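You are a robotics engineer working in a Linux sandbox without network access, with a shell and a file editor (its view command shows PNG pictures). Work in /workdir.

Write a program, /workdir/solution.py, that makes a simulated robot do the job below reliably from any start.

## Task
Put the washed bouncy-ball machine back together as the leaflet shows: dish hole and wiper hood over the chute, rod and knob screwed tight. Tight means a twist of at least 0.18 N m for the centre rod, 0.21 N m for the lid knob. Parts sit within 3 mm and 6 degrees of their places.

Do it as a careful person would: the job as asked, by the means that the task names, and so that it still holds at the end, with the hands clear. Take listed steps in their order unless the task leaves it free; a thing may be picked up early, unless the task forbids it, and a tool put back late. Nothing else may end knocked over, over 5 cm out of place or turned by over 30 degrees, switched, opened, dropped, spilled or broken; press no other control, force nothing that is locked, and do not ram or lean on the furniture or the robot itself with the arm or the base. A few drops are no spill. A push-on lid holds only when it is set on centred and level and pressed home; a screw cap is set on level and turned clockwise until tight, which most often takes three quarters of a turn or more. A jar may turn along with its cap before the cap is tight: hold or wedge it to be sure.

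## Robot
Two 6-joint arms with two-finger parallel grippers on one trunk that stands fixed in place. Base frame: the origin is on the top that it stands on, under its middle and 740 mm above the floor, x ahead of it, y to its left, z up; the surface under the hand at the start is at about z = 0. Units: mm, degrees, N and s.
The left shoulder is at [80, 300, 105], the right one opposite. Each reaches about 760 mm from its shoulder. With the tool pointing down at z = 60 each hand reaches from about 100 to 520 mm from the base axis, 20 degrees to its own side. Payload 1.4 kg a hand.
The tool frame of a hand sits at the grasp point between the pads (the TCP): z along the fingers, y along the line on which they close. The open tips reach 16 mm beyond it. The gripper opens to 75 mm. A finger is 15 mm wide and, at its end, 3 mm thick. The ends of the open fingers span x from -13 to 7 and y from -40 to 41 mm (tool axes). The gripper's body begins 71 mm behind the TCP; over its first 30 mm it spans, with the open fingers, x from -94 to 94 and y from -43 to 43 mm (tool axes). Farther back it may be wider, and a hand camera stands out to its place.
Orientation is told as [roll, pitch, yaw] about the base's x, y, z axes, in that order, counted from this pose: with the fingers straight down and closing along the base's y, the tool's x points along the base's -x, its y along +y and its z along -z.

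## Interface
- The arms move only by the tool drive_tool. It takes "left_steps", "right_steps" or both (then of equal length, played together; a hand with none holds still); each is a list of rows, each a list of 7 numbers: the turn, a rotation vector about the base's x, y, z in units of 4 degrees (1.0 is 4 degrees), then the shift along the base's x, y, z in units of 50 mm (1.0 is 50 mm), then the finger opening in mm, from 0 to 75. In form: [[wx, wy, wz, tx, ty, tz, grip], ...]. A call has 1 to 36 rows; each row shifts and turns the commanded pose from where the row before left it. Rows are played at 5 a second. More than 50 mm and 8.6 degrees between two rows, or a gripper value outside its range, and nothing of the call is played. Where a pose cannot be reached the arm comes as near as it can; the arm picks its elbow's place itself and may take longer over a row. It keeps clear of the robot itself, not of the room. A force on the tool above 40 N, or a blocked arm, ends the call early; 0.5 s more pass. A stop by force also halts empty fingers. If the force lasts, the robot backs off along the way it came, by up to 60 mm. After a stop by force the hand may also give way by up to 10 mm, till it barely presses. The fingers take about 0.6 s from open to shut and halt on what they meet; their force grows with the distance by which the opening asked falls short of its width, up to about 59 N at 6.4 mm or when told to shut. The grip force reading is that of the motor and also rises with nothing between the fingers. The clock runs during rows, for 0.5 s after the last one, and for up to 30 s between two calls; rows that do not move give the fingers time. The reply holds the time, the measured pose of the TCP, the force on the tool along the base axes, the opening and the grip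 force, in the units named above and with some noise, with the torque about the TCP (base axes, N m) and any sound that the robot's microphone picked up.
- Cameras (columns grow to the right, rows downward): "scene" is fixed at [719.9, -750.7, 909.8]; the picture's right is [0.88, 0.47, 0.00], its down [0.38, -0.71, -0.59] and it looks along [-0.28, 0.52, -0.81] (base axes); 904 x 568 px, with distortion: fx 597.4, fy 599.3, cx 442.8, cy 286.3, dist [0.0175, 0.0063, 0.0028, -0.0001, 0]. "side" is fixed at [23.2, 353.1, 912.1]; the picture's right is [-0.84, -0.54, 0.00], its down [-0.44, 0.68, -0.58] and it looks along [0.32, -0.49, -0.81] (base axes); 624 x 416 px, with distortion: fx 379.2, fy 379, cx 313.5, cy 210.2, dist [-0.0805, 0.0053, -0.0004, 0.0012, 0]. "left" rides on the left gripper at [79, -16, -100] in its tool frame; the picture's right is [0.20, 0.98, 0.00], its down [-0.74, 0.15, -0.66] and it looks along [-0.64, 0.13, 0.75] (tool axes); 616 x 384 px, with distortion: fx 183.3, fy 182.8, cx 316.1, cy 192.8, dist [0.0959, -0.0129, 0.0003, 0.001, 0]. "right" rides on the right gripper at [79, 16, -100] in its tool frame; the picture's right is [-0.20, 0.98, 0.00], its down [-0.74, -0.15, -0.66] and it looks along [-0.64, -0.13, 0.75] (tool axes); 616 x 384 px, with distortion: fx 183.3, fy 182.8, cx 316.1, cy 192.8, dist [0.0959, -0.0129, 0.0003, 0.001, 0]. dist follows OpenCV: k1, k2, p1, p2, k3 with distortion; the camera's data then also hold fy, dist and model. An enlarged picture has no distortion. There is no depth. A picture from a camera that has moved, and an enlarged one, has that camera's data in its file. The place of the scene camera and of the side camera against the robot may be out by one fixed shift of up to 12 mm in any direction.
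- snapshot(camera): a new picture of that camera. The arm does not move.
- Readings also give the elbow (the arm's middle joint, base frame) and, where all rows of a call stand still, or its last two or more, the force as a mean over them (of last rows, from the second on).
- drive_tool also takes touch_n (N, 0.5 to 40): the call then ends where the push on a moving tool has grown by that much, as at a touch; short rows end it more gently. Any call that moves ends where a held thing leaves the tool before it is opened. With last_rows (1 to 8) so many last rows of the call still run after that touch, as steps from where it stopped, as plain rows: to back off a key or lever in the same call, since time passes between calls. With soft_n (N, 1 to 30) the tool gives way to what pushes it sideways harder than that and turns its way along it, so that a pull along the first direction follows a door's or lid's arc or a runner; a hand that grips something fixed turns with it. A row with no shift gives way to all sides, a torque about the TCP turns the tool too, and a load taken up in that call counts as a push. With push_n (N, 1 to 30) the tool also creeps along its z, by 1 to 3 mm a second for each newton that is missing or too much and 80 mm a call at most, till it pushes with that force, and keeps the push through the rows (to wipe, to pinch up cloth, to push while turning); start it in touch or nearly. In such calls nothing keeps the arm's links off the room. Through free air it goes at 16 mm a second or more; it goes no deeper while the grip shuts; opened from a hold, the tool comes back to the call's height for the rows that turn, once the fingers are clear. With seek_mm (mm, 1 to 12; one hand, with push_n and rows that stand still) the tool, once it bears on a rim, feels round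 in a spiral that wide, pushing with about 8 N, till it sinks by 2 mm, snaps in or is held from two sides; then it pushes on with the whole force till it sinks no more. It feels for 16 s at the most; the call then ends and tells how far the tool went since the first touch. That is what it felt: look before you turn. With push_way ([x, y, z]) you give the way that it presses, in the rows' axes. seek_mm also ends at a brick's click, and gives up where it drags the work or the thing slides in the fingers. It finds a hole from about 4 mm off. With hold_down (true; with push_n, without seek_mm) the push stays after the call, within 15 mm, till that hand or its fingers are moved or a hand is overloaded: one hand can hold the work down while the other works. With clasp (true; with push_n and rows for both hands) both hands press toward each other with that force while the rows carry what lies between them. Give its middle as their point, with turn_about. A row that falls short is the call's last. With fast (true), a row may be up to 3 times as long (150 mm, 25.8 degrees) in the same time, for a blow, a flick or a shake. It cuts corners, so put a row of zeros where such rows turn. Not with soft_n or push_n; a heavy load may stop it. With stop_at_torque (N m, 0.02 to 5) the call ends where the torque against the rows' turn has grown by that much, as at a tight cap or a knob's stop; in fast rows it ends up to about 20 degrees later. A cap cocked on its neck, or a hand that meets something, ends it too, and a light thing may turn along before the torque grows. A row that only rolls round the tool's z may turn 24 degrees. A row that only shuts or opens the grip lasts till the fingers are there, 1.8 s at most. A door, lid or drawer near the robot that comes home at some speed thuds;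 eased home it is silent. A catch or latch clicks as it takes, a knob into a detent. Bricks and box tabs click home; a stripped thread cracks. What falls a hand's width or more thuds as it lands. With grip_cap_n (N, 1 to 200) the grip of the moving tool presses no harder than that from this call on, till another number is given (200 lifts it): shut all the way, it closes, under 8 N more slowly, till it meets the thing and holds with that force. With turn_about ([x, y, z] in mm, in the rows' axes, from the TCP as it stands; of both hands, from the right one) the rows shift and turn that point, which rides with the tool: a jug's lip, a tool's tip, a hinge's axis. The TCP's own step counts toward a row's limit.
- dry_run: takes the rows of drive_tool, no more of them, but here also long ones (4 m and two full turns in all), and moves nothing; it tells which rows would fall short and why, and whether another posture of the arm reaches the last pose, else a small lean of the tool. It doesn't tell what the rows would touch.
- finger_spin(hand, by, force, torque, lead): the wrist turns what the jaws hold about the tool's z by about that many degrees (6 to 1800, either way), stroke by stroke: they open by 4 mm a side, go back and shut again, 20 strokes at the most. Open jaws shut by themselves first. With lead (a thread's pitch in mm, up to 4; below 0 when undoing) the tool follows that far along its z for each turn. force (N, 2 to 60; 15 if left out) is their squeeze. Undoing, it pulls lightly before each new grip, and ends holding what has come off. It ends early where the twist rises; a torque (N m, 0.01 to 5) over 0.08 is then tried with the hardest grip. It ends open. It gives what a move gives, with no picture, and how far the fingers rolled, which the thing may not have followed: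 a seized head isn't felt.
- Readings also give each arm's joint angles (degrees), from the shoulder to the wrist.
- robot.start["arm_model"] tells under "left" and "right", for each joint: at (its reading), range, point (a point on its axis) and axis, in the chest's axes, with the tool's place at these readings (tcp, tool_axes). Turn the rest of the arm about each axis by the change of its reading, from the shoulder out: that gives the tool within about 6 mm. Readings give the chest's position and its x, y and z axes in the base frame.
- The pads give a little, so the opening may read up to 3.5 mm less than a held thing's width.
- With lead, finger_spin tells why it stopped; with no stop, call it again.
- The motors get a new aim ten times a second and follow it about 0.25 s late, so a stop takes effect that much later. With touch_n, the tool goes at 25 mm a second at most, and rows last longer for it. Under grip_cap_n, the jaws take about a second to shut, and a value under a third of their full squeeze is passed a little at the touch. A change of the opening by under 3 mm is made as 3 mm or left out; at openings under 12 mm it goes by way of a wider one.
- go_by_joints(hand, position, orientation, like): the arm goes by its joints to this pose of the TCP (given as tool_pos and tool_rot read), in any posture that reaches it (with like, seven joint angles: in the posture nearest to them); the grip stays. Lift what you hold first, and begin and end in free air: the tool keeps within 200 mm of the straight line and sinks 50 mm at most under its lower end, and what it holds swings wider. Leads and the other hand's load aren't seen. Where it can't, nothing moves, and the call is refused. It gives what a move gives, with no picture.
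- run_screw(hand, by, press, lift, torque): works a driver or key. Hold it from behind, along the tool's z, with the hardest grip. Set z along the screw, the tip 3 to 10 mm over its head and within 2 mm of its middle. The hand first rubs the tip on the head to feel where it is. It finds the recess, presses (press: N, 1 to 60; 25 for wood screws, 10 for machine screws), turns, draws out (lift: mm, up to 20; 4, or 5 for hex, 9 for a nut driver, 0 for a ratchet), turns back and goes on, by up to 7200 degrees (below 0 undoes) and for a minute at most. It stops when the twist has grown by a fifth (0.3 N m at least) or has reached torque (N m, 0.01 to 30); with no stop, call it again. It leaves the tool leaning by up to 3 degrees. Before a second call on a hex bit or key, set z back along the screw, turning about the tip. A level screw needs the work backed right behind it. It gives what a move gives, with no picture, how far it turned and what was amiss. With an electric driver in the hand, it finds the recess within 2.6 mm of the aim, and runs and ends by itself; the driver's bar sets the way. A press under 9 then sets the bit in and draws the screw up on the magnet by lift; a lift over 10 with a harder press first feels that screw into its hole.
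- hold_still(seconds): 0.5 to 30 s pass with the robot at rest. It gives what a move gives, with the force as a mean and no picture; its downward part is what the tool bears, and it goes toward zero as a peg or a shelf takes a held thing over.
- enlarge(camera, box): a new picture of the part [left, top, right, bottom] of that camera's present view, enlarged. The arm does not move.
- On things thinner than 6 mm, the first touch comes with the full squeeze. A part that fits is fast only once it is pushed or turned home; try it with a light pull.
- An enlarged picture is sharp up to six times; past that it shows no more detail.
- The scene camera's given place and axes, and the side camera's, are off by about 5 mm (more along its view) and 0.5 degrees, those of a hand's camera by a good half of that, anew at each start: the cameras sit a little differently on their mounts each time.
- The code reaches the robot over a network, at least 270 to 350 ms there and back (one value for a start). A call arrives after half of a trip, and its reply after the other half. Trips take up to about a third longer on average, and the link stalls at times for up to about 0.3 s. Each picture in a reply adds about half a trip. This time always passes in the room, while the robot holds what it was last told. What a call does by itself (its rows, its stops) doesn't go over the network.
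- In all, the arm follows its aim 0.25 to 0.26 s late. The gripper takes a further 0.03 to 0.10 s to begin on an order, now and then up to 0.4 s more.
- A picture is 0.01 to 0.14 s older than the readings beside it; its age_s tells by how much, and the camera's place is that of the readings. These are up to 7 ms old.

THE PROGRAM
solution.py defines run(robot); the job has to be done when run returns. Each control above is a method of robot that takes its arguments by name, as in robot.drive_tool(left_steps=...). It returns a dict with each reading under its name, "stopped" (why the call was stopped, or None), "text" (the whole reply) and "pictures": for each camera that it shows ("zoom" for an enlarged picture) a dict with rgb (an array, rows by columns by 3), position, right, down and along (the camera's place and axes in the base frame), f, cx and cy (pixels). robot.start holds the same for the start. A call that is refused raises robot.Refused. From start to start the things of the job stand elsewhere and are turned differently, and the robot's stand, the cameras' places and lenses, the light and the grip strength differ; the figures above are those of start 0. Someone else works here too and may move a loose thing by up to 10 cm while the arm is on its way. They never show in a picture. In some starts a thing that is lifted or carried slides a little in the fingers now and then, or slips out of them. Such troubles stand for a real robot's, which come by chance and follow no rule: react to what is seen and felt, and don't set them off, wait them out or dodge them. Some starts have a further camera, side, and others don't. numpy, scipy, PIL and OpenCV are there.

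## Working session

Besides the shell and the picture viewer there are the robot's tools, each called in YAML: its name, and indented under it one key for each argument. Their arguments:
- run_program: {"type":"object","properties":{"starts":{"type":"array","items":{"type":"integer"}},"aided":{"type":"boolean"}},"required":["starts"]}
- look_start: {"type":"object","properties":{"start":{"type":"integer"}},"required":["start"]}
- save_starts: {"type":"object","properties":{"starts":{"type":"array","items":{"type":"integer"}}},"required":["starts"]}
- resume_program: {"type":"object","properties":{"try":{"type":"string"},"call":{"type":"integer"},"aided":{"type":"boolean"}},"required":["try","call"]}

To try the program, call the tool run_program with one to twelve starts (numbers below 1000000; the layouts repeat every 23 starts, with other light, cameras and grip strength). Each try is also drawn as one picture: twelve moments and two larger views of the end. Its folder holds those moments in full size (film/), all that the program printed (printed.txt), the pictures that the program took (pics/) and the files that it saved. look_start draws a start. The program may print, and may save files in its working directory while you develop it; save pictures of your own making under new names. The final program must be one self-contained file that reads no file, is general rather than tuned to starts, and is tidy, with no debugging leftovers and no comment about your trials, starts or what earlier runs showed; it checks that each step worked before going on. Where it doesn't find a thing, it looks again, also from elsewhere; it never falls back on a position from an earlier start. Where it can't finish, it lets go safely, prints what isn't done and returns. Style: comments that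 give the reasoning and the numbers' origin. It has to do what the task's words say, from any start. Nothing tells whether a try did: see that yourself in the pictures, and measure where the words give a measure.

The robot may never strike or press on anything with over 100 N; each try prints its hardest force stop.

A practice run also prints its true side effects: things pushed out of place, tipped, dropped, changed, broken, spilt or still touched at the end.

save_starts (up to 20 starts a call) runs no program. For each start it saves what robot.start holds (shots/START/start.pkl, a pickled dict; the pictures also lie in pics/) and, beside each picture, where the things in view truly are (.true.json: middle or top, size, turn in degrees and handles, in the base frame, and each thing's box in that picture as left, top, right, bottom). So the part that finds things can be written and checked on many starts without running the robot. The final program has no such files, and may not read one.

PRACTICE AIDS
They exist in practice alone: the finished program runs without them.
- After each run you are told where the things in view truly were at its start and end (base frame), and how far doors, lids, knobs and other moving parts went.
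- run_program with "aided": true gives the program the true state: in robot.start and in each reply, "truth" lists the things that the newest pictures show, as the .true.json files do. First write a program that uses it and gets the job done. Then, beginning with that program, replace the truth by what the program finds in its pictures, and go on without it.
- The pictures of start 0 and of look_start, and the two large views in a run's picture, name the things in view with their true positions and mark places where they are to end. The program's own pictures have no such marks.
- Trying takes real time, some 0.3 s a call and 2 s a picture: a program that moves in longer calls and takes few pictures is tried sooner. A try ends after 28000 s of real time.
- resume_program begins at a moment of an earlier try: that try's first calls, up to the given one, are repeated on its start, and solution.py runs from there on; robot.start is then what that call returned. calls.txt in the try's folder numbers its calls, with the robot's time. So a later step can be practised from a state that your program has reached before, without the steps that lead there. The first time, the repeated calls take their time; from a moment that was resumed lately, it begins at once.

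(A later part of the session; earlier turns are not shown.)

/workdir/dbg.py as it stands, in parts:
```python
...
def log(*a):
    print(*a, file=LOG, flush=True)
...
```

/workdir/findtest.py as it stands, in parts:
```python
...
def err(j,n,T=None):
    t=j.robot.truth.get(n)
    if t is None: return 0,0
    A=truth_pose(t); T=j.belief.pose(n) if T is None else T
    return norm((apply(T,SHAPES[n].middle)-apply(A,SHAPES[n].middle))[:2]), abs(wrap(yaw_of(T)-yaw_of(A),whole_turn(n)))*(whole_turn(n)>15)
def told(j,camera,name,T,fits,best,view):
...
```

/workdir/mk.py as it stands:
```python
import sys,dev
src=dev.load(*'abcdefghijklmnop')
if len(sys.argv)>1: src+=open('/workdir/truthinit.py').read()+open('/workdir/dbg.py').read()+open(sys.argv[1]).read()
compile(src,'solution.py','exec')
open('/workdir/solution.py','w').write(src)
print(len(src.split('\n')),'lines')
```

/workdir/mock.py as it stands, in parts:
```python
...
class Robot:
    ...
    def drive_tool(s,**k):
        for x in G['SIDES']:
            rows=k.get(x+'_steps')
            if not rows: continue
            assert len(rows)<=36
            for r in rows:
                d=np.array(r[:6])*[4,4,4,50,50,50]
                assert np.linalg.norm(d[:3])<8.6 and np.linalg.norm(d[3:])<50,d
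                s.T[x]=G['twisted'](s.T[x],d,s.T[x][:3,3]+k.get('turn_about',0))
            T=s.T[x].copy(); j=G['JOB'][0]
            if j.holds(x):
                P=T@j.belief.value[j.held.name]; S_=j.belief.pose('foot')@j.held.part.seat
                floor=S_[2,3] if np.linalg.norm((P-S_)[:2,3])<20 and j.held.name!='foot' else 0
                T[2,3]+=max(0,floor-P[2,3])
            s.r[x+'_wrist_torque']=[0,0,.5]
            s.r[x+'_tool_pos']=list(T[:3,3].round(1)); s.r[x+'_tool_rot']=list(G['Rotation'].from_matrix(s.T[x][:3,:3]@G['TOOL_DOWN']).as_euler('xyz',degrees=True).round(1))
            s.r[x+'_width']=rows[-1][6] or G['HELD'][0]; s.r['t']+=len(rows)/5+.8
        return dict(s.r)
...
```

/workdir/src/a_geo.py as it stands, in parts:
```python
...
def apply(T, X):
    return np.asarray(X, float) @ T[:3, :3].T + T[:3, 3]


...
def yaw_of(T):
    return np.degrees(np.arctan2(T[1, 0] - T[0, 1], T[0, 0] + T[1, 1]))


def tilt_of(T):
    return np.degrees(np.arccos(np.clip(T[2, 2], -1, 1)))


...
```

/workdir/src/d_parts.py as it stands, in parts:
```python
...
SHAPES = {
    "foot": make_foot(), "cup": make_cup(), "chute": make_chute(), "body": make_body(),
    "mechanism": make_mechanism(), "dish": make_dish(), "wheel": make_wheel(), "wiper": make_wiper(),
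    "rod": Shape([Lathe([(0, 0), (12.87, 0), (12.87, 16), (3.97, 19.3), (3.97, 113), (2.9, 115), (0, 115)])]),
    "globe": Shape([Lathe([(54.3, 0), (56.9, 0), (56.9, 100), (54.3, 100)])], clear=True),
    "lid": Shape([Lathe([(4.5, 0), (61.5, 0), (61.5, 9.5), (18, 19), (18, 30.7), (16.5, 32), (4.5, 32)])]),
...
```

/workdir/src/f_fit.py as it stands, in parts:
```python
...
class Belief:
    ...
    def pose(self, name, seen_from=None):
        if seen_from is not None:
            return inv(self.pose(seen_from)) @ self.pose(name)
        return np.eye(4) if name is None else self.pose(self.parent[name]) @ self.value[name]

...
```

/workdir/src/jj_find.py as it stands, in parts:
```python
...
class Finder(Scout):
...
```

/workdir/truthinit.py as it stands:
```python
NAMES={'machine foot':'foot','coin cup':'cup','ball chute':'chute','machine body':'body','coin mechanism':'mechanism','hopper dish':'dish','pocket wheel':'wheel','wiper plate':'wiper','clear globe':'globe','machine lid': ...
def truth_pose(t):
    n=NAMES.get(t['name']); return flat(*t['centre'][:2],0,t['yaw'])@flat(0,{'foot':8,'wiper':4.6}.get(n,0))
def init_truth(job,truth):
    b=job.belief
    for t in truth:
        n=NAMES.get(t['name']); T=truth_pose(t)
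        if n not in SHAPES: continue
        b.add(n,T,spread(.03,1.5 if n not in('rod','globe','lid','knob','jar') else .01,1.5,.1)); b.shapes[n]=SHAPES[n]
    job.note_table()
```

```bash
cd /workdir; sed -i 's/\bline\b/txt/g' mc.py findtest.py; sed -i 's/whole_turn(n)/whole_turn(n,T)/g' findtest.py; cat /tmp/mc_a.txt | tail -3; (S="range(0,23,2)" W=none timeout 570 python3 - < mc.py > /tmp/mc_a.txt 2>&1 &) ; S="range(1,23,2)" W=none timeout 570 python3 - < mc.py > /tmp/mc_b.txt 2>&1; sleep 5; cat /tmp/mc_a.txt /tmp/mc_b.txt | cut -c1-230
```

```text
  File "<string>", line 251, in box
  File "<string>", line 210, in __init__
TypeError: 'str' object is not callable
 0.0 lid [ 516 -527  -61]  fo:r28>[ 300 -156    0] cu:r10>l44 ch:r36 bo:r44 me:r20 di:r28 wh:r28 wi:r28 ro:r44[90] gl:r52 li:r44 kn:r44[90] =23 47s
 2.0 lid [ 247 -363  -98]  cu:l36/13>r60 ch:l44 bo:l44 me:l20 di:l10>l28 wh:r28 wi:r0>r36 ro:r36[120] gl:r52 li:r44 kn:r44[90] =51 50s
 4.0 rod [ 450 -469 -107]  cu:r-10 ch:r-10 bo:l20>r36 me:r20 di:r28 wh:r28 wi:r28 ro:r36[90] gl:r52 li:r44 kn:r44[90] =25 4s
 6.0 dish [ 234  300 -179]  cu:l0 ch:l36 bo:l10>l44 me:r28 di:l28 wh:r0>r36 wi:l44 ro:r36[120] gl:r60 li:r52 kn:l44[90] =34 10s
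 8.0 rod [ 427 -387 -106]  cu:r-20 ch:l44>r-10 bo:l10>l52 me:l20>r28 di:l44 wh:r28 wi:r36 ro:r36[90] gl:r52 li:r44 kn:r44[90] =38 8s
10.0 glob [ 380 -345  -97]  cu:r0 ch:r36 bo:l60 me:r10>l28 di:l28 wh:r0>r28 wi:r36 ro:r36[120] gl:r52 li:r44 kn:r44[90] =32 11s
12.0 wipe [ 421 -239  137]  fo:r20>[312 -96 180] cu:r44 ch:r0 bo:l60 me:l10>r28 di:l28 wh:r28 wi:r36 ro:r36[120] gl:r52 li:r44 kn:r44[120] =27 53s
14.0 chut [516   6 -41]  fo:l20>[336  60  30] cu:l-10 ch:r36 bo:l36 me:l10>r28 di:l28 wh:l28 wi:l36 ro:r36[120] gl:r60 li:l52 kn:l44[90] =24 37s
16.0 whee [ 234 -283  -94]  cu:l-20 ch:r44/12>l20 bo:l44 me:l36 di:l28 wh:r0>r28 wi:r28 ro:r36[120] gl:r52 li:r44 kn:r44[90] =38 10s
18.0 lid [ 232 -381   -5]  cu:r-10 ch:r-10>r44 bo:r44>r36 me:l44 di:r44 wh:r28 wi:r28 ro:r36[90] gl:r52 li:r44 kn:r44[65] =35 8s
20.0 lid [  84 -489   14]  cu:l44 ch:r20 bo:l44 me:l36 di:r28 wh:r10>r28 wi:r28 ro:r36[120] gl:r52 li:r44 kn:r52[90] =28 10s
22.0 glob [332 -63  75]  cu:l-10 ch:l36 bo:l44 me:l28>r44 di:l28 wh:l28 wi:r20>l28 ro:l36[90] gl:l52 li:l44 kn:l44[90] =37 10s
 1.0 whee [230 140  91]  fo:r20>[240 -48  30] cu:l-10 ch:r44 bo:l36 me:r60 di:l28 wh:l28 wi:r28 ro:r36[90] gl:r52 li:r44 kn:r44[90] =20 37s
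 3.0 glob [ 435 -406  -87]  cu:r44 ch:l10/11>l20 bo:l60 me:l-10>l44 di:l28 wh:l28 wi:r0>l28 ro:l44[120] gl:r68 li:l44 kn:l44[90] =51 50s
 5.0 rod [ 482 -415  -52]  cu:r-20 ch:l36 bo:l60 me:r28 di:r28 wh:r28 wi:r36 ro:r36[120] gl:r52 li:r44 kn:r44[120] =18 2s
 7.0 knob [481  72 104]  fo:l20>[348 228 -60] cu:l-10 ch:l36 bo:l36>l52 me:l0>l28 di:l28 wh:l28 wi:l36 ro:l36[90] gl:l52 li:l44 kn:l44[90] =31 29s
 9.0 dish [469 432 -47]  cu:l-20 ch:r36 bo:l44 me:r36 di:l28 wh:l28 wi:r0>l28 ro:r36[120] gl:l52 li:l52 kn:r52[120] =25 5s
11.0 chut [336  70  14]  cu:r-10 ch:r36 bo:l20>r36 me:r28 di:r28 wh:r28 wi:r36/10>l44 ro:r36[90] gl:r52 li:r44 kn:r44[90] =32 5s
13.0 lid [ 154 -105   65]  fo:l28>[252 444 180] cu:l-20 ch:l0>l-10 bo:l44 me:l28 di:l0>l28 wh:l28 wi:l36 ro:l36[90] gl:l52 li:l52 kn:l44[65] =32 33s
15.0 knob [511  62  25]  cu:r-10 ch:r0 bo:l20>r52 me:r20 di:r28 wh:r36 wi:r52 ro:r36[90] gl:r60 li:r44 kn:r44[90] =32 7s
17.0 glob [ 432 -462   13]  cu:r52 ch:r-30>l36 bo:l20>r36 me:l0>l28 di:l28 wh:l28 wi:r44 ro:r36[120] gl:r52 li:r44 kn:l44[90] =35 8s
19.0 wipe [ 392 -269   77]  fo:r20>[ 324 -132    0] cu:r28/8>l44 ch:r36 bo:l60 me:r20 di:l36 wh:r28 wi:r28 ro:r36[120] gl:r52 li:r44 kn:r44[90] =26 41s
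21.0 mech [477  90  90]  cu:r0 ch:r28 bo:l20>r44 me:l28>r20 di:r28 wh:r28 wi:r28 ro:r36[90] gl:r52 li:r44 kn:r44[90] =37 52s
```

```bash
cd /workdir
(S="range(23,35)" timeout 570 python3 - < findtest.py > /tmp/f_a.txt 2>&1 &) ; S="range(35,46)" timeout 570 python3 - < findtest.py > /tmp/f_b.txt 2>&1; sleep 5; cat /tmp/f_a.txt /tmp/f_b.txt | cut -c1-200
```

```text
23  s0:1 l2:1 r2:0 [] pics 23 cpu 36 {'dish': '7/91'}
24  s0:6 l2:1 r2:0 [] pics 37 cpu 60 {'body': '11/91'}
25  s0:5 l2:0 [] pics 29 cpu 39 {'jar': '30/0'}
26  s0:7 l2:2 r2:1 l1:1 r1:0 [] pics 30 cpu 39 {'mechanism': '5/6'}
27  s0:0 [] pics 15 cpu 17 {}
28  s0:1 l2:0 [] pics 16 cpu 21 {}
29  s0:2 l2:1 r2:0 [] pics 19 cpu 26 {}
30  s0:2 l2:0 [] pics 16 cpu 19 {}
31  s0:0 [] pics 15 cpu 18 {}
32  s0:5 l2:0 [] pics 24 cpu 29 {}
35  s0:1 l2:1 r2:0 [] pics 23 cpu 39 {}
36  s0:4 l2:1 r2:1 l1:1 r1:1 r0:1 l0:1 ['dish'] pics 38 cpu 44 {}
37  s0:2 l2:1 r2:1 l1:0 [] pics 22 cpu 39 {'body': '4/90'}
38  s0:1 l2:0 [] pics 18 cpu 30 {'lid': '29/0'}
39  s0:4 l2:1 r2:0 [] pics 29 cpu 39 {'dish': '16/90'}
40  s0:4 l2:0 [] pics 26 cpu 25 {}
41  s0:0 [] pics 16 cpu 19 {}
42  s0:4 l2:0 [] pics 26 cpu 33 {'wheel': '13/89'}
43  s0:1 l2:0 [] pics 18 cpu 28 {}
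44  s0:0 [] pics 18 cpu 17 {}
45  s0:1 l2:1 r2:0 [] pics 18 cpu 23 {}
Traceback (most recent call last):
  File "<stdin>", line 21, in <module>
IndexError: list index out of range
```

```bash
cd /workdir; cat >> prog_full.py <<'E'
_seek = Finder.seek
def seek(self, camera, name, hints):
    t0 = time.process_time(); n0 = self.robot.n
    score, belief = _seek(self, camera, name, hints)
    T = belief.pose(name) if belief else np.eye(4)
    log('>> seek #%d-%d %s %s %.0fs score %.2f' % (n0, self.robot.n, camera, name, time.process_time() - t0, score), apply(T, SHAPES[name].middle).round(), 'yaw %.0f tilt %.0f' % (yaw_of(T), tilt_of(T)),
        'truth', {k: v for k, v in self.robot.truth.get(name, {}).items() if k in ('centre', 'yaw', 'tilt')})
    return score, belief
Finder.seek = seek
_mis = Finder.misjudged
def misjudged(self, view, name):
    before = self.lead.get(name, 1); r = _mis(self, view, name)
    if before <= 0.1: log('>> misjudged #%d %s %s lead %.3f -> %.3f' % (self.robot.n, view.camera[:-4], name, before, self.lead.get(name, 1)), r)
    return r
Finder.misjudged = misjudged
E
python3 mk.py prog_full.py; timeout 280 python3 mock.py 5 2>&1 | tail -5; grep -c . /tmp/mock/log.txt; grep -E "== LEG|TROUBLE|Trace" /tmp/mock/log.txt | head -30
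```

```text
2554 lines
Stopped: the rod doesn't get to its place
Not done: rod, globe, lid, knob
580
== LEG #4 cup right g 32 lean -20 low 24 w 56 cost 3.4 seat 2s
== LEG #34 chute left g 53 lean 36 low 21 w 38 cost 1.3 seat 0s
== LEG #64 body left g 17 lean 60 low 76 w 3.4 cost 1.8 seat 0s
== LEG #102 mechanism right g 44 lean 28 low 39 w 12.1 cost 0.8 seat 0s
== LEG #144 dish right g 66 lean 28 low 13 w 9.1 cost 0.8 seat 0s
== LEG #187 wheel right g 216 lean 28 low 14 w 28 cost 0.8 seat 0s
== LEG #227 wiper right g 34 lean 36 low 15 w 26 cost 1.5 seat 0s
== LEG #259 rod right g 10 lean 36 low 25 w 8 cost 1.5 seat 0s
== LEG #288 rod left g 4 lean 60 low 5 w 26 cost 2.1 sweep 120 0s
!! TROUBLE in tighten: Trouble("the open left hand can't turn freely round the rod")
== LEG #303 rod left g 3 lean 52 low 5 w 26 cost 1.8 sweep 90 0s
!! TROUBLE in tighten: Trouble("the open left hand can't turn freely round the rod")
== LEG #316 rod right g 3 lean 52 low 5 w 26 cost 1.8 sweep 90 0s
!! TROUBLE in tighten: Trouble("the open right hand can't turn freely round the rod")
== LEG #330 rod left g 5 lean 68 low 5 w 26 cost 2.4 sweep 120 0s
!! TROUBLE in tighten: Trouble("the open left hand can't turn freely round the rod")
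== LEG #345 rod right g 4 lean 60 low 5 w 26 cost 2.1 sweep 90 0s
!! TROUBLE in tighten: Trouble("the open right hand can't turn freely round the rod")
== LEG #359 rod right g 5 lean 68 low 5 w 26 cost 2.4 sweep 90 0s
!! TROUBLE in tighten: Trouble("the open right hand can't turn freely round the rod")
== LEG #372 rod left g 6 lean 76 low 5 w 26 cost 3.1 sweep 120 0s
!! TROUBLE in tighten: Trouble("the open left hand can't turn freely round the rod")
== LEG #386 rod right g 6 lean 76 low 5 w 26 cost 3.1 sweep 90 0s
!! TROUBLE in tighten: Trouble("the open right hand can't turn freely round the rod")
== LEG #400 rod left g 7 lean 84 low 5 w 26 cost 3.1 sweep 90 0s
!! TROUBLE in tighten: Trouble("the open left hand can't turn freely round the rod")
== LEG #415 rod left g 4 lean 60 low 5 w 26 cost 4.1 sweep 120 0s
!! TROUBLE in tighten: Trouble("the open left hand can't turn freely round the rod")
```

```bash
cd /workdir; sed -i "s/s.r\[x+'_wrist_torque'\]=\[0,0,.5\]/s.r[x+'_wrist_torque']=[0,0,.5*(rows[-1][6]==0)]/" mock.py; timeout 400 python3 mock.py 12 2>&1 | tail -5; grep -E "== LEG|TROUBLE|Trace" /tmp/mock/log.txt | head -30
```

```text
The rod holds a twist of 0.50 N m.
The knob holds a twist of 0.50 N m.
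The machine is together, with rod and knob tight.
== LEG #4 foot right g 167 lean 20 low 105 w 14 cost 0.5 [312. -96. 180.] 34s
== LEG #26 cup right g 24 lean 44 low 17 w 56 cost 1.3 seat 2s
== LEG #56 chute right g 64 lean 0 low 17 w 38 cost 4.9 seat 1s
== LEG #85 body left g 17 lean 60 low 76 w 3.4 cost 1.8 seat 0s
== LEG #125 mechanism left g 42 lean 10 low 39 w 12.1 cost 4.9 [156.  84. 180.] 1s
== LEG #152 mechanism right g 44 lean 28 low 39 w 12.1 cost 0.8 seat 0s
== LEG #195 dish left g 157 lean 28 low 13 w 9.1 cost 2.3 seat 0s
== LEG #237 wheel right g 328 lean 28 low 14 w 28 cost 0.9 seat 0s
== LEG #278 wiper right g 34 lean 36 low 15 w 26 cost 1.5 seat 0s
== LEG #311 rod right g 10 lean 36 low 25 w 8 cost 1.5 seat 0s
== LEG #342 rod left g 3 lean 52 low 5 w 26 cost 1.8 sweep 120 0s
== LEG #544 globe right g 13 lean 52 low 82 w 4 cost 1.8 seat 0s
== LEG #578 lid right g 8 lean 44 low 20.5 w 36 cost 1.3 seat 0s
== LEG #615 knob right g 9 lean 44 low 7 w 31.4 cost 1.7 seat 0s
== LEG #641 knob left g 11 lean 60 low 7 w 31.4 cost 1.8 sweep 90 0s
```

run_program:
  starts: [127,128,129,130,131,132,133,134,135,136,137,138]
  aided: false

```text
start 127: the program ran to its end; ended at 2834 s after 1094 calls; force stops 0; side effects: none; picture: runs/027_start127/film.png
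truly, at the start (base frame, mm): machine foot middle [337.0, -86.0, 82.0], turned -90.0 degrees; coin cup middle [361.0, 104.0, 18.0], turned 154.0 degrees; ball chute middle [275.0, 91.0, 17.0], turned 74.0 degrees; machine body middle [522.0, -58.0, 50.0], turned -95.0 degrees; coin mechanism middle [96.0, 107.0, 27.0], turned 82.0 degrees; hopper dish middle [253.0, 255.0, 19.0], turned 96.0 degrees; pocket wheel middle [245.0, -344.0, 12.0], turned 60.0 degrees; wiper plate middle [424.0, -236.0, 12.0], turned 137.0 degrees; clear globe middle [465.0, -459.0, 50.0], turned -165.0 degrees; machine lid middle [158.0, -530.0, 16.0], turned 48.0 degrees; centre rod middle [518.0, -256.0, 58.0], turned -81.0 degrees; lid knob middle [322.0, -467.0, 10.0], turned -136.0 degrees; ball machine leaflet middle [659.0, -393.0, 133.0], turned -91.0 degrees; sealed jar of bouncy balls middle [670.0, 280.0, 61.0], turned -90.0 degrees
truly, at the end (base frame, mm): machine foot middle [326.0, -72.0, 82.0], turned 169.0 degrees; coin cup middle [319.0, -108.0, 30.0], turned 169.0 degrees; ball chute middle [332.0, -35.0, 29.0], turned 169.0 degrees; machine body middle [325.0, -80.0, 62.0], turned 169.0 degrees; coin mechanism middle [335.0, -26.0, 83.0], turned 169.0 degrees; hopper dish middle [325.0, -81.0, 124.0], turned 169.0 degrees; pocket wheel middle [325.0, -80.0, 128.0], turned 170.0 degrees; wiper plate middle [325.0, -75.0, 142.0], turned 167.0 degrees; clear globe middle [325.0, -81.0, 181.0], turned -40.0 degrees; machine lid middle [325.0, -80.0, 240.0], turned 169.0 degrees; centre rod middle [324.0, -80.0, 211.0], turned -42.0 degrees; lid knob middle [324.0, -80.0, 265.0], turned -39.0 degrees
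The rod holds a twist of 0.40 N m.
The knob holds a twist of 0.60 N m.
The machine is together, with rod and knob tight.

start 128: the program ran to its end; ended at 721 s after 276 calls; force stops 0; side effects: none; picture: runs/027_start128/film.png
truly, at the start (base frame, mm): machine foot middle [233.0, 350.0, 82.0], turned 92.0 degrees; coin cup middle [195.0, 212.0, 18.0], turned 135.0 degrees; ball chute middle [377.0, 509.0, 17.0], turned -87.0 degrees; machine body middle [501.0, 352.0, 50.0], turned -168.0 degrees; coin mechanism middle [363.0, 317.0, 27.0], turned -106.0 degrees; hopper dish middle [90.0, 562.0, 19.0], turned 35.0 degrees; pocket wheel middle [208.0, 70.0, 12.0], turned 95.0 degrees; wiper plate middle [329.0, 195.0, 12.0], turned -119.0 degrees; clear globe middle [355.0, -151.0, 50.0], turned -177.0 degrees; machine lid middle [154.0, -105.0, 16.0], turned 65.0 degrees; centre rod middle [438.0, 70.0, 58.0], turned -97.0 degrees; lid knob middle [303.0, 90.0, 10.0], turned -43.0 degrees; ball machine leaflet middle [596.0, -7.0, 133.0], turned -89.0 degrees; red toy fish middle [270.0, -615.0, 20.0], turned -65.0 degrees
truly, at the end (base frame, mm): machine foot middle [348.0, 332.0, 82.0], turned -2.0 degrees; coin cup middle [350.0, 368.0, 30.0], turned 178.0 degrees; ball chute middle [346.0, 294.0, 29.0], turned -2.0 degrees; machine body middle [348.0, 340.0, 62.0], turned -2.0 degrees; coin mechanism middle [388.0, 234.0, 19.0], turned 177.0 degrees; hopper dish middle [90.0, 562.0, 19.0], turned 35.0 degrees; pocket wheel middle [208.0, 70.0, 12.0], turned 95.0 degrees; wiper plate middle [329.0, 195.0, 12.0], turned -119.0 degrees; clear globe middle [355.0, -151.0, 50.0], turned -177.0 degrees; machine lid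 middle [154.0, -105.0, 16.0], turned 65.0 degrees; centre rod middle [438.0, 70.0, 58.0], turned -97.0 degrees; lid knob middle [303.0, 90.0, 10.0], turned -43.0 degrees; red toy fish middle [270.0, -615.0, 20.0], turned -65.0 degrees
Stopped: no grasp reaches both the mechanism and its seat
Not done: mechanism, dish, wheel, wiper, rod, globe, lid, knob

start 129: the program ran to its end; ended at 2494 s after 979 calls; force stops 0; side effects: none; picture: runs/027_start129/film.png
truly, at the start (base frame, mm): machine foot middle [357.0, 13.0, 82.0], turned 85.0 degrees; coin cup middle [254.0, 182.0, 18.0], turned 50.0 degrees; ball chute middle [516.0, 6.0, 17.0], turned -41.0 degrees; machine body middle [509.0, 301.0, 50.0], turned 92.0 degrees; coin mechanism middle [485.0, 168.0, 27.0], turned -154.0 degrees; hopper dish middle [222.0, 326.0, 19.0], turned -35.0 degrees; pocket wheel middle [165.0, -14.0, 12.0], turned 53.0 degrees; wiper plate middle [196.0, -154.0, 12.0], turned -58.0 degrees; clear globe middle [455.0, -426.0, 50.0], turned -8.0 degrees; machine lid middle [281.0, -307.0, 16.0], turned 137.0 degrees; centre rod middle [454.0, -174.0, 58.0], turned -114.0 degrees; lid knob middle [546.0, 86.0, 10.0], turned -175.0 degrees; ball machine leaflet middle [640.0, -328.0, 133.0], turned -90.0 degrees; sealed jar of bouncy balls middle [670.0, 380.0, 61.0], turned -90.0 degrees
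truly, at the end (base frame, mm): machine foot middle [357.0, 13.0, 82.0], turned 85.0 degrees; coin cup middle [321.0, 17.0, 30.0], turned 84.0 degrees; ball chute middle [395.0, 9.0, 29.0], turned 84.0 degrees; machine body middle [349.0, 14.0, 62.0], turned 85.0 degrees; coin mechanism middle [404.0, 9.0, 83.0], turned 85.0 degrees; hopper dish middle [350.0, 14.0, 124.0], turned 85.0 degrees; pocket wheel middle [349.0, 14.0, 128.0], turned 85.0 degrees; wiper plate middle [353.0, 13.0, 142.0], turned 80.0 degrees; clear globe middle [349.0, 14.0, 181.0], turned 119.0 degrees; machine lid middle [349.0, 14.0, 240.0], turned -127.0 degrees; centre rod middle [349.0, 14.0, 211.0], turned 93.0 degrees; lid knob middle [349.0, 14.0, 265.0], turned -136.0 degrees
The rod holds a twist of 0.41 N m.
The knob holds a twist of 0.37 N m.
The machine is together, with rod and knob tight.

start 130: the program ran to its end; ended at 838 s after 341 calls; force stops 0; side effects: none; picture: runs/027_start130/film.png
truly, at the start (base frame, mm): machine foot middle [311.0, -196.0, 82.0], turned -125.0 degrees; coin cup middle [237.0, -9.0, 18.0], turned 98.0 degrees; ball chute middle [442.0, -315.0, 17.0], turned 144.0 degrees; machine body middle [388.0, 197.0, 50.0], turned 68.0 degrees; coin mechanism middle [353.0, 37.0, 27.0], turned -77.0 degrees; hopper dish middle [173.0, 116.0, 19.0], turned -155.0 degrees; pocket wheel middle [484.0, -64.0, 12.0], turned -113.0 degrees; wiper plate middle [619.0, -219.0, 12.0], turned -90.0 degrees; clear globe middle [733.0, -410.0, 50.0], turned 12.0 degrees; machine lid middle [479.0, -528.0, 16.0], turned 157.0 degrees; centre rod middle [516.0, -194.0, 58.0], turned -66.0 degrees; lid knob middle [511.0, 62.0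, 10.0], turned 25.0 degrees; sealed jar of bouncy balls middle [346.0, 389.0, 61.0], turned -45.0 degrees; ball machine leaflet middle [809.0, -96.0, 133.0], turned -45.0 degrees
truly, at the end (base frame, mm): machine foot middle [311.0, -196.0, 82.0], turned -125.0 degrees; coin cup middle [341.0, -217.0, 30.0], turned 54.0 degrees; ball chute middle [280.0, -174.0, 29.0], turned -126.0 degrees; machine body middle [317.0, -201.0, 62.0], turned -125.0 degrees; coin mechanism middle [272.0, -169.0, 83.0], turned -125.0 degrees; hopper dish middle [317.0, -201.0, 124.0], turned -125.0 degrees; pocket wheel middle [318.0, -201.0, 128.0], turned -125.0 degrees; wiper plate middle [619.0, -219.0, 12.0], turned -90.0 degrees; clear globe middle [733.0, -410.0, 50.0], turned 12.0 degrees; machine lid middle [479.0, -528.0, 16.0], turned 157.0 degrees; centre rod middle [516.0, -194.0, 58.0], turned -66.0 degrees; lid knob middle [511.0, 62.0, 10.0], turned 25.0 degrees; sealed jar of bouncy balls middle [346.0, 389.0, 61.0], turned -45.0 degrees
Stopped: no grasp reaches both the wiper and its seat
Not done: wiper, rod, globe, lid, knob

start 131: the program ran to its end; ended at 2672 s after 1089 calls; force stops 0; side effects: none; picture: runs/027_start131/film.png
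truly, at the start (base frame, mm): machine foot middle [344.0, -49.0, 82.0], turned 100.0 degrees; coin cup middle [375.0, 96.0, 18.0], turned -21.0 degrees; ball chute middle [555.0, 93.0, 17.0], turned 143.0 degrees; machine body middle [538.0, 237.0, 50.0], turned 103.0 degrees; coin mechanism middle [516.0, -1.0, 27.0], turned 152.0 degrees; hopper dish middle [205.0, 129.0, 19.0], turned 72.0 degrees; pocket wheel middle [234.0, -283.0, 12.0], turned -94.0 degrees; wiper plate middle [369.0, -270.0, 12.0], turned 156.0 degrees; clear globe middle [370.0, -565.0, 50.0], turned -109.0 degrees; machine lid middle [143.0, -496.0, 16.0], turned 43.0 degrees; centre rod middle [498.0, -279.0, 58.0], turned -87.0 degrees; lid knob middle [268.0, -432.0, 10.0], turned -95.0 degrees; ball machine leaflet middle [644.0, -347.0, 133.0], turned -92.0 degrees; sealed jar of bouncy balls middle [670.0, 280.0, 61.0], turned -90.0 degrees
truly, at the end (base frame, mm): machine foot middle [343.0, -49.0, 82.0], turned 99.0 degrees; coin cup middle [306.0, -54.0, 30.0], turned 100.0 degrees; ball chute middle [381.0, -43.0, 29.0], turned 99.0 degrees; machine body middle [335.0, -50.0, 62.0], turned 99.0 degrees; coin mechanism middle [390.0, -41.0, 83.0], turned 99.0 degrees; hopper dish middle [336.0, -49.0, 124.0], turned 99.0 degrees; pocket wheel middle [336.0, -50.0, 128.0], turned 99.0 degrees; wiper plate middle [340.0, -50.0, 142.0], turned 95.0 degrees; clear globe middle [335.0, -50.0, 181.0], turned 24.0 degrees; machine lid middle [335.0, -50.0, 240.0], turned 168.0 degrees; centre rod middle [335.0, -50.0, 211.0], turned 159.0 degrees; lid knob middle [335.0, -50.0, 265.0], turned 40.0 degrees
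The rod holds a twist of 0.60 N m.
The knob holds a twist of 0.60 N m.
The machine is together, with rod and knob tight.

start 132: the program ran to its end; ended at 2844 s after 1126 calls; force stops 0; side effects: none; picture: runs/027_start132/film.png
truly, at the start (base frame, mm): machine foot middle [261.0, 23.0, 82.0], turned 180.0 degrees; coin cup middle [535.0, 80.0, 18.0], turned -7.0 degrees; ball chute middle [508.0, -3.0, 17.0], turned 59.0 degrees; machine body middle [448.0, 326.0, 50.0], turned 91.0 degrees; coin mechanism middle [199.0, 238.0, 27.0], turned -5.0 degrees; hopper dish middle [188.0, 378.0, 19.0], turned -3.0 degrees; pocket wheel middle [240.0, -162.0, 12.0], turned -95.0 degrees; wiper plate middle [485.0, -125.0, 12.0], turned -82.0 degrees; clear globe middle [432.0, -462.0, 50.0], turned 13.0 degrees; machine lid middle [235.0, -348.0, 16.0], turned 49.0 degrees; centre rod middle [363.0, -238.0, 58.0], turned -76.0 degrees; lid knob middle [351.0, 149.0, 10.0], turned 121.0 degrees; ball machine leaflet middle [661.0, -297.0, 133.0], turned -89.0 degrees; sealed jar of bouncy balls middle [670.0, 380.0, 61.0], turned -90.0 degrees
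truly, at the end (base frame, mm): machine foot middle [261.0, 24.0, 82.0], turned 179.0 degrees; coin cup middle [261.0, -12.0, 30.0], turned 0.0 degrees; ball chute middle [262.0, 62.0, 29.0], turned 180.0 degrees; machine body middle [261.0, 16.0, 62.0], turned 179.0 degrees; coin mechanism middle [262.0, 71.0, 83.0], turned 179.0 degrees; hopper dish middle [260.0, 16.0, 124.0], turned 179.0 degrees; pocket wheel middle [261.0, 17.0, 128.0], turned 179.0 degrees; wiper plate middle [261.0, 21.0, 142.0], turned 175.0 degrees; clear globe middle [261.0, 16.0, 181.0], turned 113.0 degrees; machine lid middle [261.0, 17.0, 240.0], turned -177.0 degrees; centre rod middle [261.0, 16.0, 211.0], turned -139.0 degrees; lid knob middle [261.0, 16.0, 265.0], turned 64.0 degrees
The rod holds a twist of 0.57 N m.
The knob holds a twist of 0.60 N m.
The machine is together, with rod and knob tight.

start 133: the program ran to its end; ended at 2624 s after 1065 calls; force stops 0; side effects: none; picture: runs/027_start133/film.png
truly, at the start (base frame, mm): machine foot middle [297.0, -220.0, 82.0], turned -90.0 degrees; coin cup middle [374.0, -76.0, 18.0], turned 33.0 degrees; ball chute middle [129.0, -221.0, 17.0], turned -72.0 degrees; machine body middle [529.0, 0.0, 50.0], turned 158.0 degrees; coin mechanism middle [239.0, -99.0, 27.0], turned -23.0 degrees; hopper dish middle [148.0, 127.0, 19.0], turned 91.0 degrees; pocket wheel middle [501.0, -238.0, 12.0], turned 180.0 degrees; wiper plate middle [410.0, -383.0, 12.0], turned -66.0 degrees; clear globe middle [183.0, -604.0, 50.0], turned 124.0 degrees; machine lid middle [232.0, -381.0, 16.0], turned -5.0 degrees; centre rod middle [339.0, -534.0, 58.0], turned -77.0 degrees; lid knob middle [412.0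, -457.0, 10.0], turned -86.0 degrees; sealed jar of bouncy balls middle [670.0, 180.0, 61.0], turned -90.0 degrees; ball machine leaflet middle [620.0, -570.0, 133.0], turned -85.0 degrees; red tape gun middle [229.0, 654.0, 29.0], turned 10.0 degrees
truly, at the end (base frame, mm): machine foot middle [297.0, -220.0, 82.0], turned -91.0 degrees; coin cup middle [333.0, -220.0, 30.0], turned -90.0 degrees; ball chute middle [259.0, -220.0, 29.0], turned -90.0 degrees; machine body middle [304.0, -220.0, 62.0], turned -91.0 degrees; coin mechanism middle [249.0, -219.0, 83.0], turned -91.0 degrees; hopper dish middle [305.0, -220.0, 124.0], turned -91.0 degrees; pocket wheel middle [305.0, -221.0, 128.0], turned -91.0 degrees; wiper plate middle [300.0, -220.0, 141.0], turned -97.0 degrees; clear globe middle [305.0, -221.0, 181.0], turned -116.0 degrees; machine lid middle [305.0, -221.0, 240.0], turned -19.0 degrees; centre rod middle [305.0, -220.0, 211.0], turned 143.0 degrees; lid knob middle [305.0, -220.0, 265.0], turned 137.0 degrees; red tape gun middle [229.0, 654.0, 29.0], turned 10.0 degrees
The rod holds a twist of 0.60 N m.
The knob holds a twist of 0.60 N m.
The machine is together, with rod and knob tight.

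start 134: the program ran to its end; ended at 2710 s after 1089 calls; force stops 0; side effects: none; picture: runs/027_start134/film.png
truly, at the start (base frame, mm): machine foot middle [330.0, -131.0, 82.0], turned 98.0 degrees; coin cup middle [582.0, -129.0, 18.0], turned -52.0 degrees; ball chute middle [252.0, 6.0, 17.0], turned 12.0 degrees; machine body middle [478.0, 108.0, 50.0], turned -51.0 degrees; coin mechanism middle [151.0, 9.0, 27.0], turned 126.0 degrees; hopper dish middle [301.0, 130.0, 19.0], turned -93.0 degrees; pocket wheel middle [213.0, -365.0, 12.0], turned -94.0 degrees; wiper plate middle [396.0, -270.0, 12.0], turned 77.0 degrees; clear globe middle [401.0, -523.0, 50.0], turned -67.0 degrees; machine lid middle [172.0, -519.0, 16.0], turned 26.0 degrees; centre rod middle [441.0, -355.0, 58.0], turned -63.0 degrees; lid knob middle [462.0, -33.0, 10.0], turned -32.0 degrees; ball machine leaflet middle [610.0, -415.0, 133.0], turned -91.0 degrees; sealed jar of bouncy balls middle [670.0, 280.0, 61.0], turned -90.0 degrees
truly, at the end (base frame, mm): machine foot middle [329.0, -130.0, 82.0], turned 98.0 degrees; coin cup middle [293.0, -134.0, 30.0], turned -82.0 degrees; ball chute middle [366.0, -125.0, 29.0], turned 98.0 degrees; machine body middle [321.0, -131.0, 62.0], turned 98.0 degrees; coin mechanism middle [376.0, -124.0, 83.0], turned 97.0 degrees; hopper dish middle [321.0, -131.0, 124.0], turned 97.0 degrees; pocket wheel middle [321.0, -131.0, 128.0], turned 97.0 degrees; wiper plate middle [326.0, -131.0, 142.0], turned 93.0 degrees; clear globe middle [321.0, -131.0, 181.0], turned 49.0 degrees; machine lid middle [321.0, -131.0, 240.0], turned 136.0 degrees; centre rod middle [321.0, -131.0, 211.0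], turned -176.0 degrees; lid knob middle [321.0, -131.0, 265.0], turned 74.0 degrees
The rod holds a twist of 0.60 N m.
The knob holds a twist of 0.32 N m.
The machine is together, with rod and knob tight.

start 135: the program ran to its end; ended at 333 s after 140 calls; force stops 0; side effects: none; picture: runs/027_start135/film.png
truly, at the start (base frame, mm): machine foot middle [273.0, -102.0, 82.0], turned 83.0 degrees; coin cup middle [426.0, -160.0, 18.0], turned 80.0 degrees; ball chute middle [472.0, -29.0, 17.0], turned 42.0 degrees; machine body middle [402.0, 333.0, 50.0], turned -139.0 degrees; coin mechanism middle [464.0, 150.0, 27.0], turned 140.0 degrees; hopper dish middle [294.0, 113.0, 19.0], turned 74.0 degrees; pocket wheel middle [230.0, -282.0, 12.0], turned -93.0 degrees; wiper plate middle [343.0, -310.0, 12.0], turned -25.0 degrees; clear globe middle [297.0, -513.0, 50.0], turned -102.0 degrees; machine lid middle [84.0, -489.0, 16.0], turned 14.0 degrees; centre rod middle [472.0, -400.0, 58.0], turned -92.0 degrees; lid knob middle [570.0, 41.0, 10.0], turned -163.0 degrees; ball machine leaflet middle [640.0, -332.0, 133.0], turned -93.0 degrees; sealed jar of bouncy balls middle [670.0, 280.0, 61.0], turned -90.0 degrees
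truly, at the end (base frame, mm): machine foot middle [273.0, -102.0, 82.0], turned 83.0 degrees; coin cup middle [236.0, -98.0, 30.0], turned 83.0 degrees; ball chute middle [472.0, -29.0, 17.0], turned 42.0 degrees; machine body middle [402.0, 333.0, 50.0], turned -139.0 degrees; coin mechanism middle [464.0, 150.0, 27.0], turned 140.0 degrees; hopper dish middle [294.0, 113.0, 19.0], turned 74.0 degrees; pocket wheel middle [230.0, -282.0, 12.0], turned -93.0 degrees; wiper plate middle [343.0, -310.0, 12.0], turned -25.0 degrees; clear globe middle [297.0, -513.0, 50.0], turned -102.0 degrees; machine lid middle [84.0, -489.0, 16.0], turned 14.0 degrees; centre rod middle [472.0, -400.0, 58.0], turned -92.0 degrees; lid knob middle [570.0, 41.0, 10.0], turned -163.0 degrees
Stopped: no grasp can stand the cup up
Not done: cup, chute, body, mechanism, dish, wheel, wiper, rod, globe, lid, knob

start 136: the program ran to its end; ended at 2414 s after 933 calls; force stops 0; side effects: none; picture: runs/027_start136/film.png
truly, at the start (base frame, mm): machine foot middle [270.0, -91.0, 82.0], turned -104.0 degrees; coin cup middle [409.0, -98.0, 18.0], turned -99.0 degrees; ball chute middle [538.0, -76.0, 17.0], turned -162.0 degrees; machine body middle [486.0, 273.0, 50.0], turned 170.0 degrees; coin mechanism middle [477.0, 90.0, 27.0], turned 90.0 degrees; hopper dish middle [171.0, 121.0, 19.0], turned -150.0 degrees; pocket wheel middle [302.0, -281.0, 12.0], turned -126.0 degrees; wiper plate middle [480.0, -203.0, 12.0], turned -85.0 degrees; clear globe middle [449.0, -491.0, 50.0], turned 67.0 degrees; machine lid middle [209.0, -468.0, 16.0], turned -8.0 degrees; centre rod middle [454.0, -309.0, 58.0], turned -116.0 degrees; lid knob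 middle [327.0, -388.0, 10.0], turned -107.0 degrees; ball machine leaflet middle [662.0, -381.0, 133.0], turned -90.0 degrees; sealed jar of bouncy balls middle [670.0, 280.0, 61.0], turned -90.0 degrees
truly, at the end (base frame, mm): machine foot middle [270.0, -90.0, 82.0], turned -104.0 degrees; coin cup middle [306.0, -100.0, 30.0], turned -105.0 degrees; ball chute middle [233.0, -80.0, 29.0], turned -105.0 degrees; machine body middle [277.0, -92.0, 62.0], turned -104.0 degrees; coin mechanism middle [224.0, -78.0, 83.0], turned -104.0 degrees; hopper dish middle [278.0, -92.0, 124.0], turned -104.0 degrees; pocket wheel middle [278.0, -92.0, 128.0], turned -104.0 degrees; wiper plate middle [273.0, -90.0, 142.0], turned -109.0 degrees; clear globe middle [278.0, -92.0, 181.0], turned 177.0 degrees; machine lid middle [278.0, -92.0, 240.0], turned 123.0 degrees; centre rod middle [278.0, -92.0, 211.0], turned 135.0 degrees; lid knob middle [278.0, -92.0, 265.0], turned 30.0 degrees
The rod holds a twist of 0.60 N m.
The knob holds a twist of 0.60 N m.
The machine is together, with rod and knob tight.

start 137: the program ran to its end; ended at 4048 s after 1656 calls; force stops 0; side effects: none; picture: runs/027_start137/film.png
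truly, at the start (base frame, mm): machine foot middle [302.0, 194.0, 82.0], turned -94.0 degrees; coin cup middle [188.0, 315.0, 18.0], turned 24.0 degrees; ball chute middle [453.0, 247.0, 17.0], turned 178.0 degrees; machine body middle [490.0, 515.0, 50.0], turned -144.0 degrees; coin mechanism middle [557.0, 167.0, 27.0], turned 168.0 degrees; hopper dish middle [95.0, 487.0, 19.0], turned 156.0 degrees; pocket wheel middle [178.0, 41.0, 12.0], turned 171.0 degrees; wiper plate middle [162.0, 185.0, 12.0], turned -158.0 degrees; clear globe middle [332.0, -63.0, 50.0], turned 75.0 degrees; machine lid middle [217.0, -218.0, 16.0], turned 90.0 degrees; centre rod middle [477.0, -93.0, 58.0], turned -75.0 degrees; lid knob middle [549.0, 225.0, 10.0], turned -89.0 degrees; ball machine leaflet middle [622.0, -185.0, 133.0], turned -94.0 degrees; red toy fish middle [320.0, -665.0, 20.0], turned -65.0 degrees; sealed jar of bouncy balls middle [670.0, 580.0, 61.0], turned -90.0 degrees
truly, at the end (base frame, mm): machine foot middle [302.0, 195.0, 82.0], turned -95.0 degrees; coin cup middle [339.0, 192.0, 30.0], turned 85.0 degrees; ball chute middle [264.0, 198.0, 29.0], turned -95.0 degrees; machine body middle [309.0, 194.0, 62.0], turned -95.0 degrees; coin mechanism middle [254.0, 199.0, 83.0], turned -95.0 degrees; hopper dish middle [309.0, 194.0, 124.0], turned -95.0 degrees; pocket wheel middle [309.0, 195.0, 128.0], turned -95.0 degrees; wiper plate middle [305.0, 195.0, 142.0], turned -99.0 degrees; clear globe middle [309.0, 195.0, 181.0], turned 140.0 degrees; machine lid middle [309.0, 195.0, 240.0], turned 174.0 degrees; centre rod middle [310.0, 194.0, 211.0], turned 111.0 degrees; lid knob middle [310.0, 194.0, 265.0], turned -82.0 degrees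; red toy fish middle [320.0, -665.0, 20.0], turned -65.0 degrees
The rod holds a twist of 0.60 N m.
The knob holds a twist of 0.23 N m.
The machine is together, with rod and knob tight.

start 138: the program ran to its end; ended at 2903 s after 1174 calls; force stops 0; side effects: none; picture: runs/027_start138/film.png
truly, at the start (base frame, mm): machine foot middle [286.0, -188.0, 82.0], turned -118.0 degrees; coin cup middle [470.0, -169.0, 18.0], turned 143.0 degrees; ball chute middle [107.0, 50.0, 17.0], turned 13.0 degrees; machine body middle [481.0, 120.0, 50.0], turned 76.0 degrees; coin mechanism middle [367.0, -2.0, 27.0], turned 115.0 degrees; hopper dish middle [238.0, 179.0, 19.0], turned 71.0 degrees; pocket wheel middle [403.0, -331.0, 12.0], turned -37.0 degrees; wiper plate middle [510.0, -249.0, 12.0], turned -28.0 degrees; clear globe middle [682.0, -430.0, 50.0], turned -133.0 degrees; machine lid middle [516.0, -527.0, 16.0], turned -61.0 degrees; centre rod middle [643.0, -337.0, 58.0], turned -29.0 degrees; lid knob middle [579.0, -350.0, 10.0], turned -34.0 degrees; sealed jar of bouncy balls middle [346.0, 389.0, 61.0], turned -45.0 degrees
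truly, at the end (base frame, mm): machine foot middle [285.0, -188.0, 82.0], turned -119.0 degrees; coin cup middle [317.0, -206.0, 30.0], turned 61.0 degrees; ball chute middle [252.0, -169.0, 29.0], turned -119.0 degrees; machine body middle [292.0, -192.0, 62.0], turned -119.0 degrees; coin mechanism middle [244.0, -164.0, 83.0], turned -120.0 degrees; hopper dish middle [292.0, -192.0, 124.0], turned -119.0 degrees; pocket wheel middle [292.0, -192.0, 128.0], turned -120.0 degrees; wiper plate middle [288.0, -189.0, 142.0], turned -121.0 degrees; clear globe middle [292.0, -192.0, 181.0], turned -81.0 degrees; machine lid middle [292.0, -192.0, 240.0], turned 49.0 degrees; centre rod middle [292.0, -192.0, 211.0], turned -8.0 degrees; lid knob middle [292.0, -192.0, 265.0], turned -111.0 degrees; sealed jar of bouncy balls middle [346.0, 389.0, 61.0], turned -45.0 degrees
The rod holds a twist of 0.60 N m.
The knob holds a twist of 0.60 N m.
The machine is together, with rod and knob tight.
```

```bash
cd /workdir
for s in 128 130 135; do echo "=== $s"; grep -E "== LEG|!! TROUBLE|>> find|>> seek|>> misj|<< fell" runs/027_start$s/log.txt | cut -c1-220 | tail -22; done
```

```text
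=== 128
== LEG #65 foot left g 343 lean 20 low 105 w 14 cost 1.6 [276. 372. 180.] 39s
>> misjudged #69 left foot lead 0.000 -> 0.374 False
!! TROUBLE in pick: Trouble('the left hand was stopped: stopped in row 12 (left hand): the held thing left the tool; the commanded pose is now the measured one')
>> find #78 left foot
>> seek #78-80 left foot 3s score 0.75 [204. 365.  82.] yaw 94 tilt 0 truth {}
== LEG #80 foot left g 94 lean 20 low 105 w 14 cost 1.7 [324. 360.   0.] 29s
>> misjudged #83 left foot lead 0.000 -> 0.227 False
== LEG #105 cup left g 33 lean -10 low 24 w 56 cost 1.2 seat 23s
>> misjudged #108 left cup lead 0.000 -> 0.640 False
== LEG #140 chute left g 53 lean 36 low 21 w 38 cost 1.4 seat 0s
>> misjudged #142 left chute lead 0.000 -> 0.464 False
== LEG #187 body left g 11 lean 10 low 76 w 3.4 cost 7.7 [180. 444.   0.] 1s
>> misjudged #190 left body lead 0.000 -> 0.180 False
!! TROUBLE in pick: Trouble("the body doesn't stand as it seemed to")
<< fell_in False
>> find #195 left body
>> seek #195-197 left body 22s score 0.96 [554. 314.  50.] yaw -162 tilt 0 truth {}
== LEG #198 body left g 16 lean 52 low 76 w 3.4 cost 6.9 [540. 420. -30.] 0s
>> misjudged #201 left body lead 0.000 -> 0.214 False
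== LEG #233 body left g 42 lean 44 low 76 w 3.4 cost 1.3 seat 0s
!! TROUBLE in next_leg: Stuck('no grasp reaches both the mechanism and its seat')
=== 130
== LEG #37 cup right g 33 lean -10 low 24 w 56 cost 1.2 seat 5s
>> misjudged #40 right cup lead 0.000 -> 0.816 False
>> misjudged #55 right foot lead 0.000 -> 0.379 False
== LEG #74 chute right g 3 lean -10 low 12 w 38 cost 2.1 seat 0s
>> misjudged #76 right chute lead 0.000 -> 0.475 False
== LEG #126 body left g 46 lean 0 low 76 w 3.4 cost 5.7 [ 264.  240. -150.] 1s
>> find #131 left body
>> seek #131-135 left body 31s score 0.84 [286. 226.  50.] yaw 68 tilt 0 truth {}
!! TROUBLE in approach: Moved('body')
== LEG #135 body left g 20 lean 10 low 76 w 3.4 cost 5.7 [156. -72. -60.] 1s
>> misjudged #137 left body lead 0.000 -> 0.126 False
== LEG #160 body right g 51 lean 44 low 76 w 3.4 cost 1.5 seat 0s
== LEG #205 mechanism right g 43 lean 20 low 39 w 12.1 cost 0.5 seat 0s
>> misjudged #207 right mechanism lead 0.000 -> 0.329 False
== LEG #249 dish right g 37 lean 20 low 13 w 9.1 cost 1.6 seat 0s
>> misjudged #251 right dish lead 0.000 -> 0.048 False
>> misjudged #253 right dish lead 0.048 -> 0.091 False
>> misjudged #255 right dish lead 0.091 -> 0.130 False
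== LEG #294 wheel right g 49 lean 36 low 14 w 28 cost 1.0 seat 0s
>> misjudged #296 right wheel lead 0.000 -> 0.093 False
>> misjudged #299 right wheel lead 0.093 -> 0.188 False
!! TROUBLE in next_leg: Stuck('no grasp reaches both the wiper and its seat')
=== 135
== LEG #75 cup left g 9 lean 44 low 17 w 56 cost 1.3 seat 6s
>> misjudged #79 left cup lead 0.000 -> 0.604 False
>> misjudged #90 left foot lead 0.000 -> 0.176 False
!! TROUBLE in release: Trouble("the cup didn't stay in its place")
<< fell_in True
== LEG #131 cup right g 5 lean 10 low 17 w 56 cost 0.8 [ 144. -144.   90.] 1s
>> find #136 right cup
>> seek #136-138 right cup 5s score 0.75 [ 242. -112.   22.] yaw 82 tilt 91 truth {}
!! TROUBLE in approach: Moved('cup')
!! TROUBLE in next_leg: Stuck('no grasp can stand the cup up')
```

```bash
cd /workdir; for s in 127 129 131 132 133 134 136 137 138; do echo "=== $s"; grep -E "!! TROUBLE|>> find|>> seek|True$|<< fell" runs/027_start$s/log.txt | cut -c1-200 | tail -12; done
```

```text
=== 127
!! TROUBLE in approach: Trouble('the left arm was stopped on its way: stopped in row 7 (left hand): the held thing left the tool; the commanded pose is now the measured one')
<< fell_in False
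>> find #157 left body
>> seek #157-158 left body 1s score 0.00 [ 0.  0. 50.] yaw 0 tilt 0 truth {}
>> seek #158-162 scene body 13s score 0.25 [ 503. -100.   55.] yaw -35 tilt 91 truth {}
>> seek #162-164 side body 13s score 0.93 [ 513. -150.   50.] yaw -98 tilt 0 truth {}
=== 129
!! TROUBLE in pick: Trouble("the cup doesn't stand as it seemed to")
<< fell_in False
>> find #50 right cup
>> seek #50-51 right cup 1s score 0.00 [ 0.  0. 18.] yaw 0 tilt 0 truth {}
>> seek #51-55 scene cup 7s score 0.43 [336. 160.  18.] yaw 43 tilt 0 truth {}
>> seek #55-57 side cup 6s score 0.86 [336. 161.  18.] yaw 43 tilt 0 truth {}
=== 131
>> misjudged #252 left dish lead 0.000 -> 0.015 True
!! TROUBLE in approach: Moved('dish')
!! TROUBLE in approach: Trouble('the right arm was stopped on its way: out of reach')
=== 132
=== 133
>> misjudged #268 right dish lead 0.002 -> 0.021 True
!! TROUBLE in pick: Trouble("the dish doesn't stand as it seemed to")
=== 134
>> misjudged #355 right wheel lead 0.000 -> 0.094 True
!! TROUBLE in approach: Moved('wheel')
=== 136
!! TROUBLE in pick: Trouble("the dish doesn't stand as it seemed to")
<< fell_in False
>> find #268 right dish
>> seek #268-270 right dish 3s score 0.77 [203. 177.  19.] yaw -139 tilt 0 truth {}
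=== 137
!! TROUBLE in pick: Trouble("the mechanism doesn't stand as it seemed to")
<< fell_in False
>> find #264 right mechanism
>> seek #264-269 right mechanism 8s score 0.28 [758.  38.  21.] yaw 91 tilt 116 truth {}
>> seek #269-274 scene mechanism 10s score 0.31 [520.  63.  27.] yaw 149 tilt 0 truth {}
>> seek #274-276 side mechanism 7s score 0.91 [505.  53.  27.] yaw 150 tilt 0 truth {}
!! TROUBLE in insert: Trouble("the dish doesn't go in")
!! TROUBLE in insert: Trouble("the dish doesn't go in")
!! TROUBLE in insert: Trouble("the dish doesn't go in")
=== 138
```

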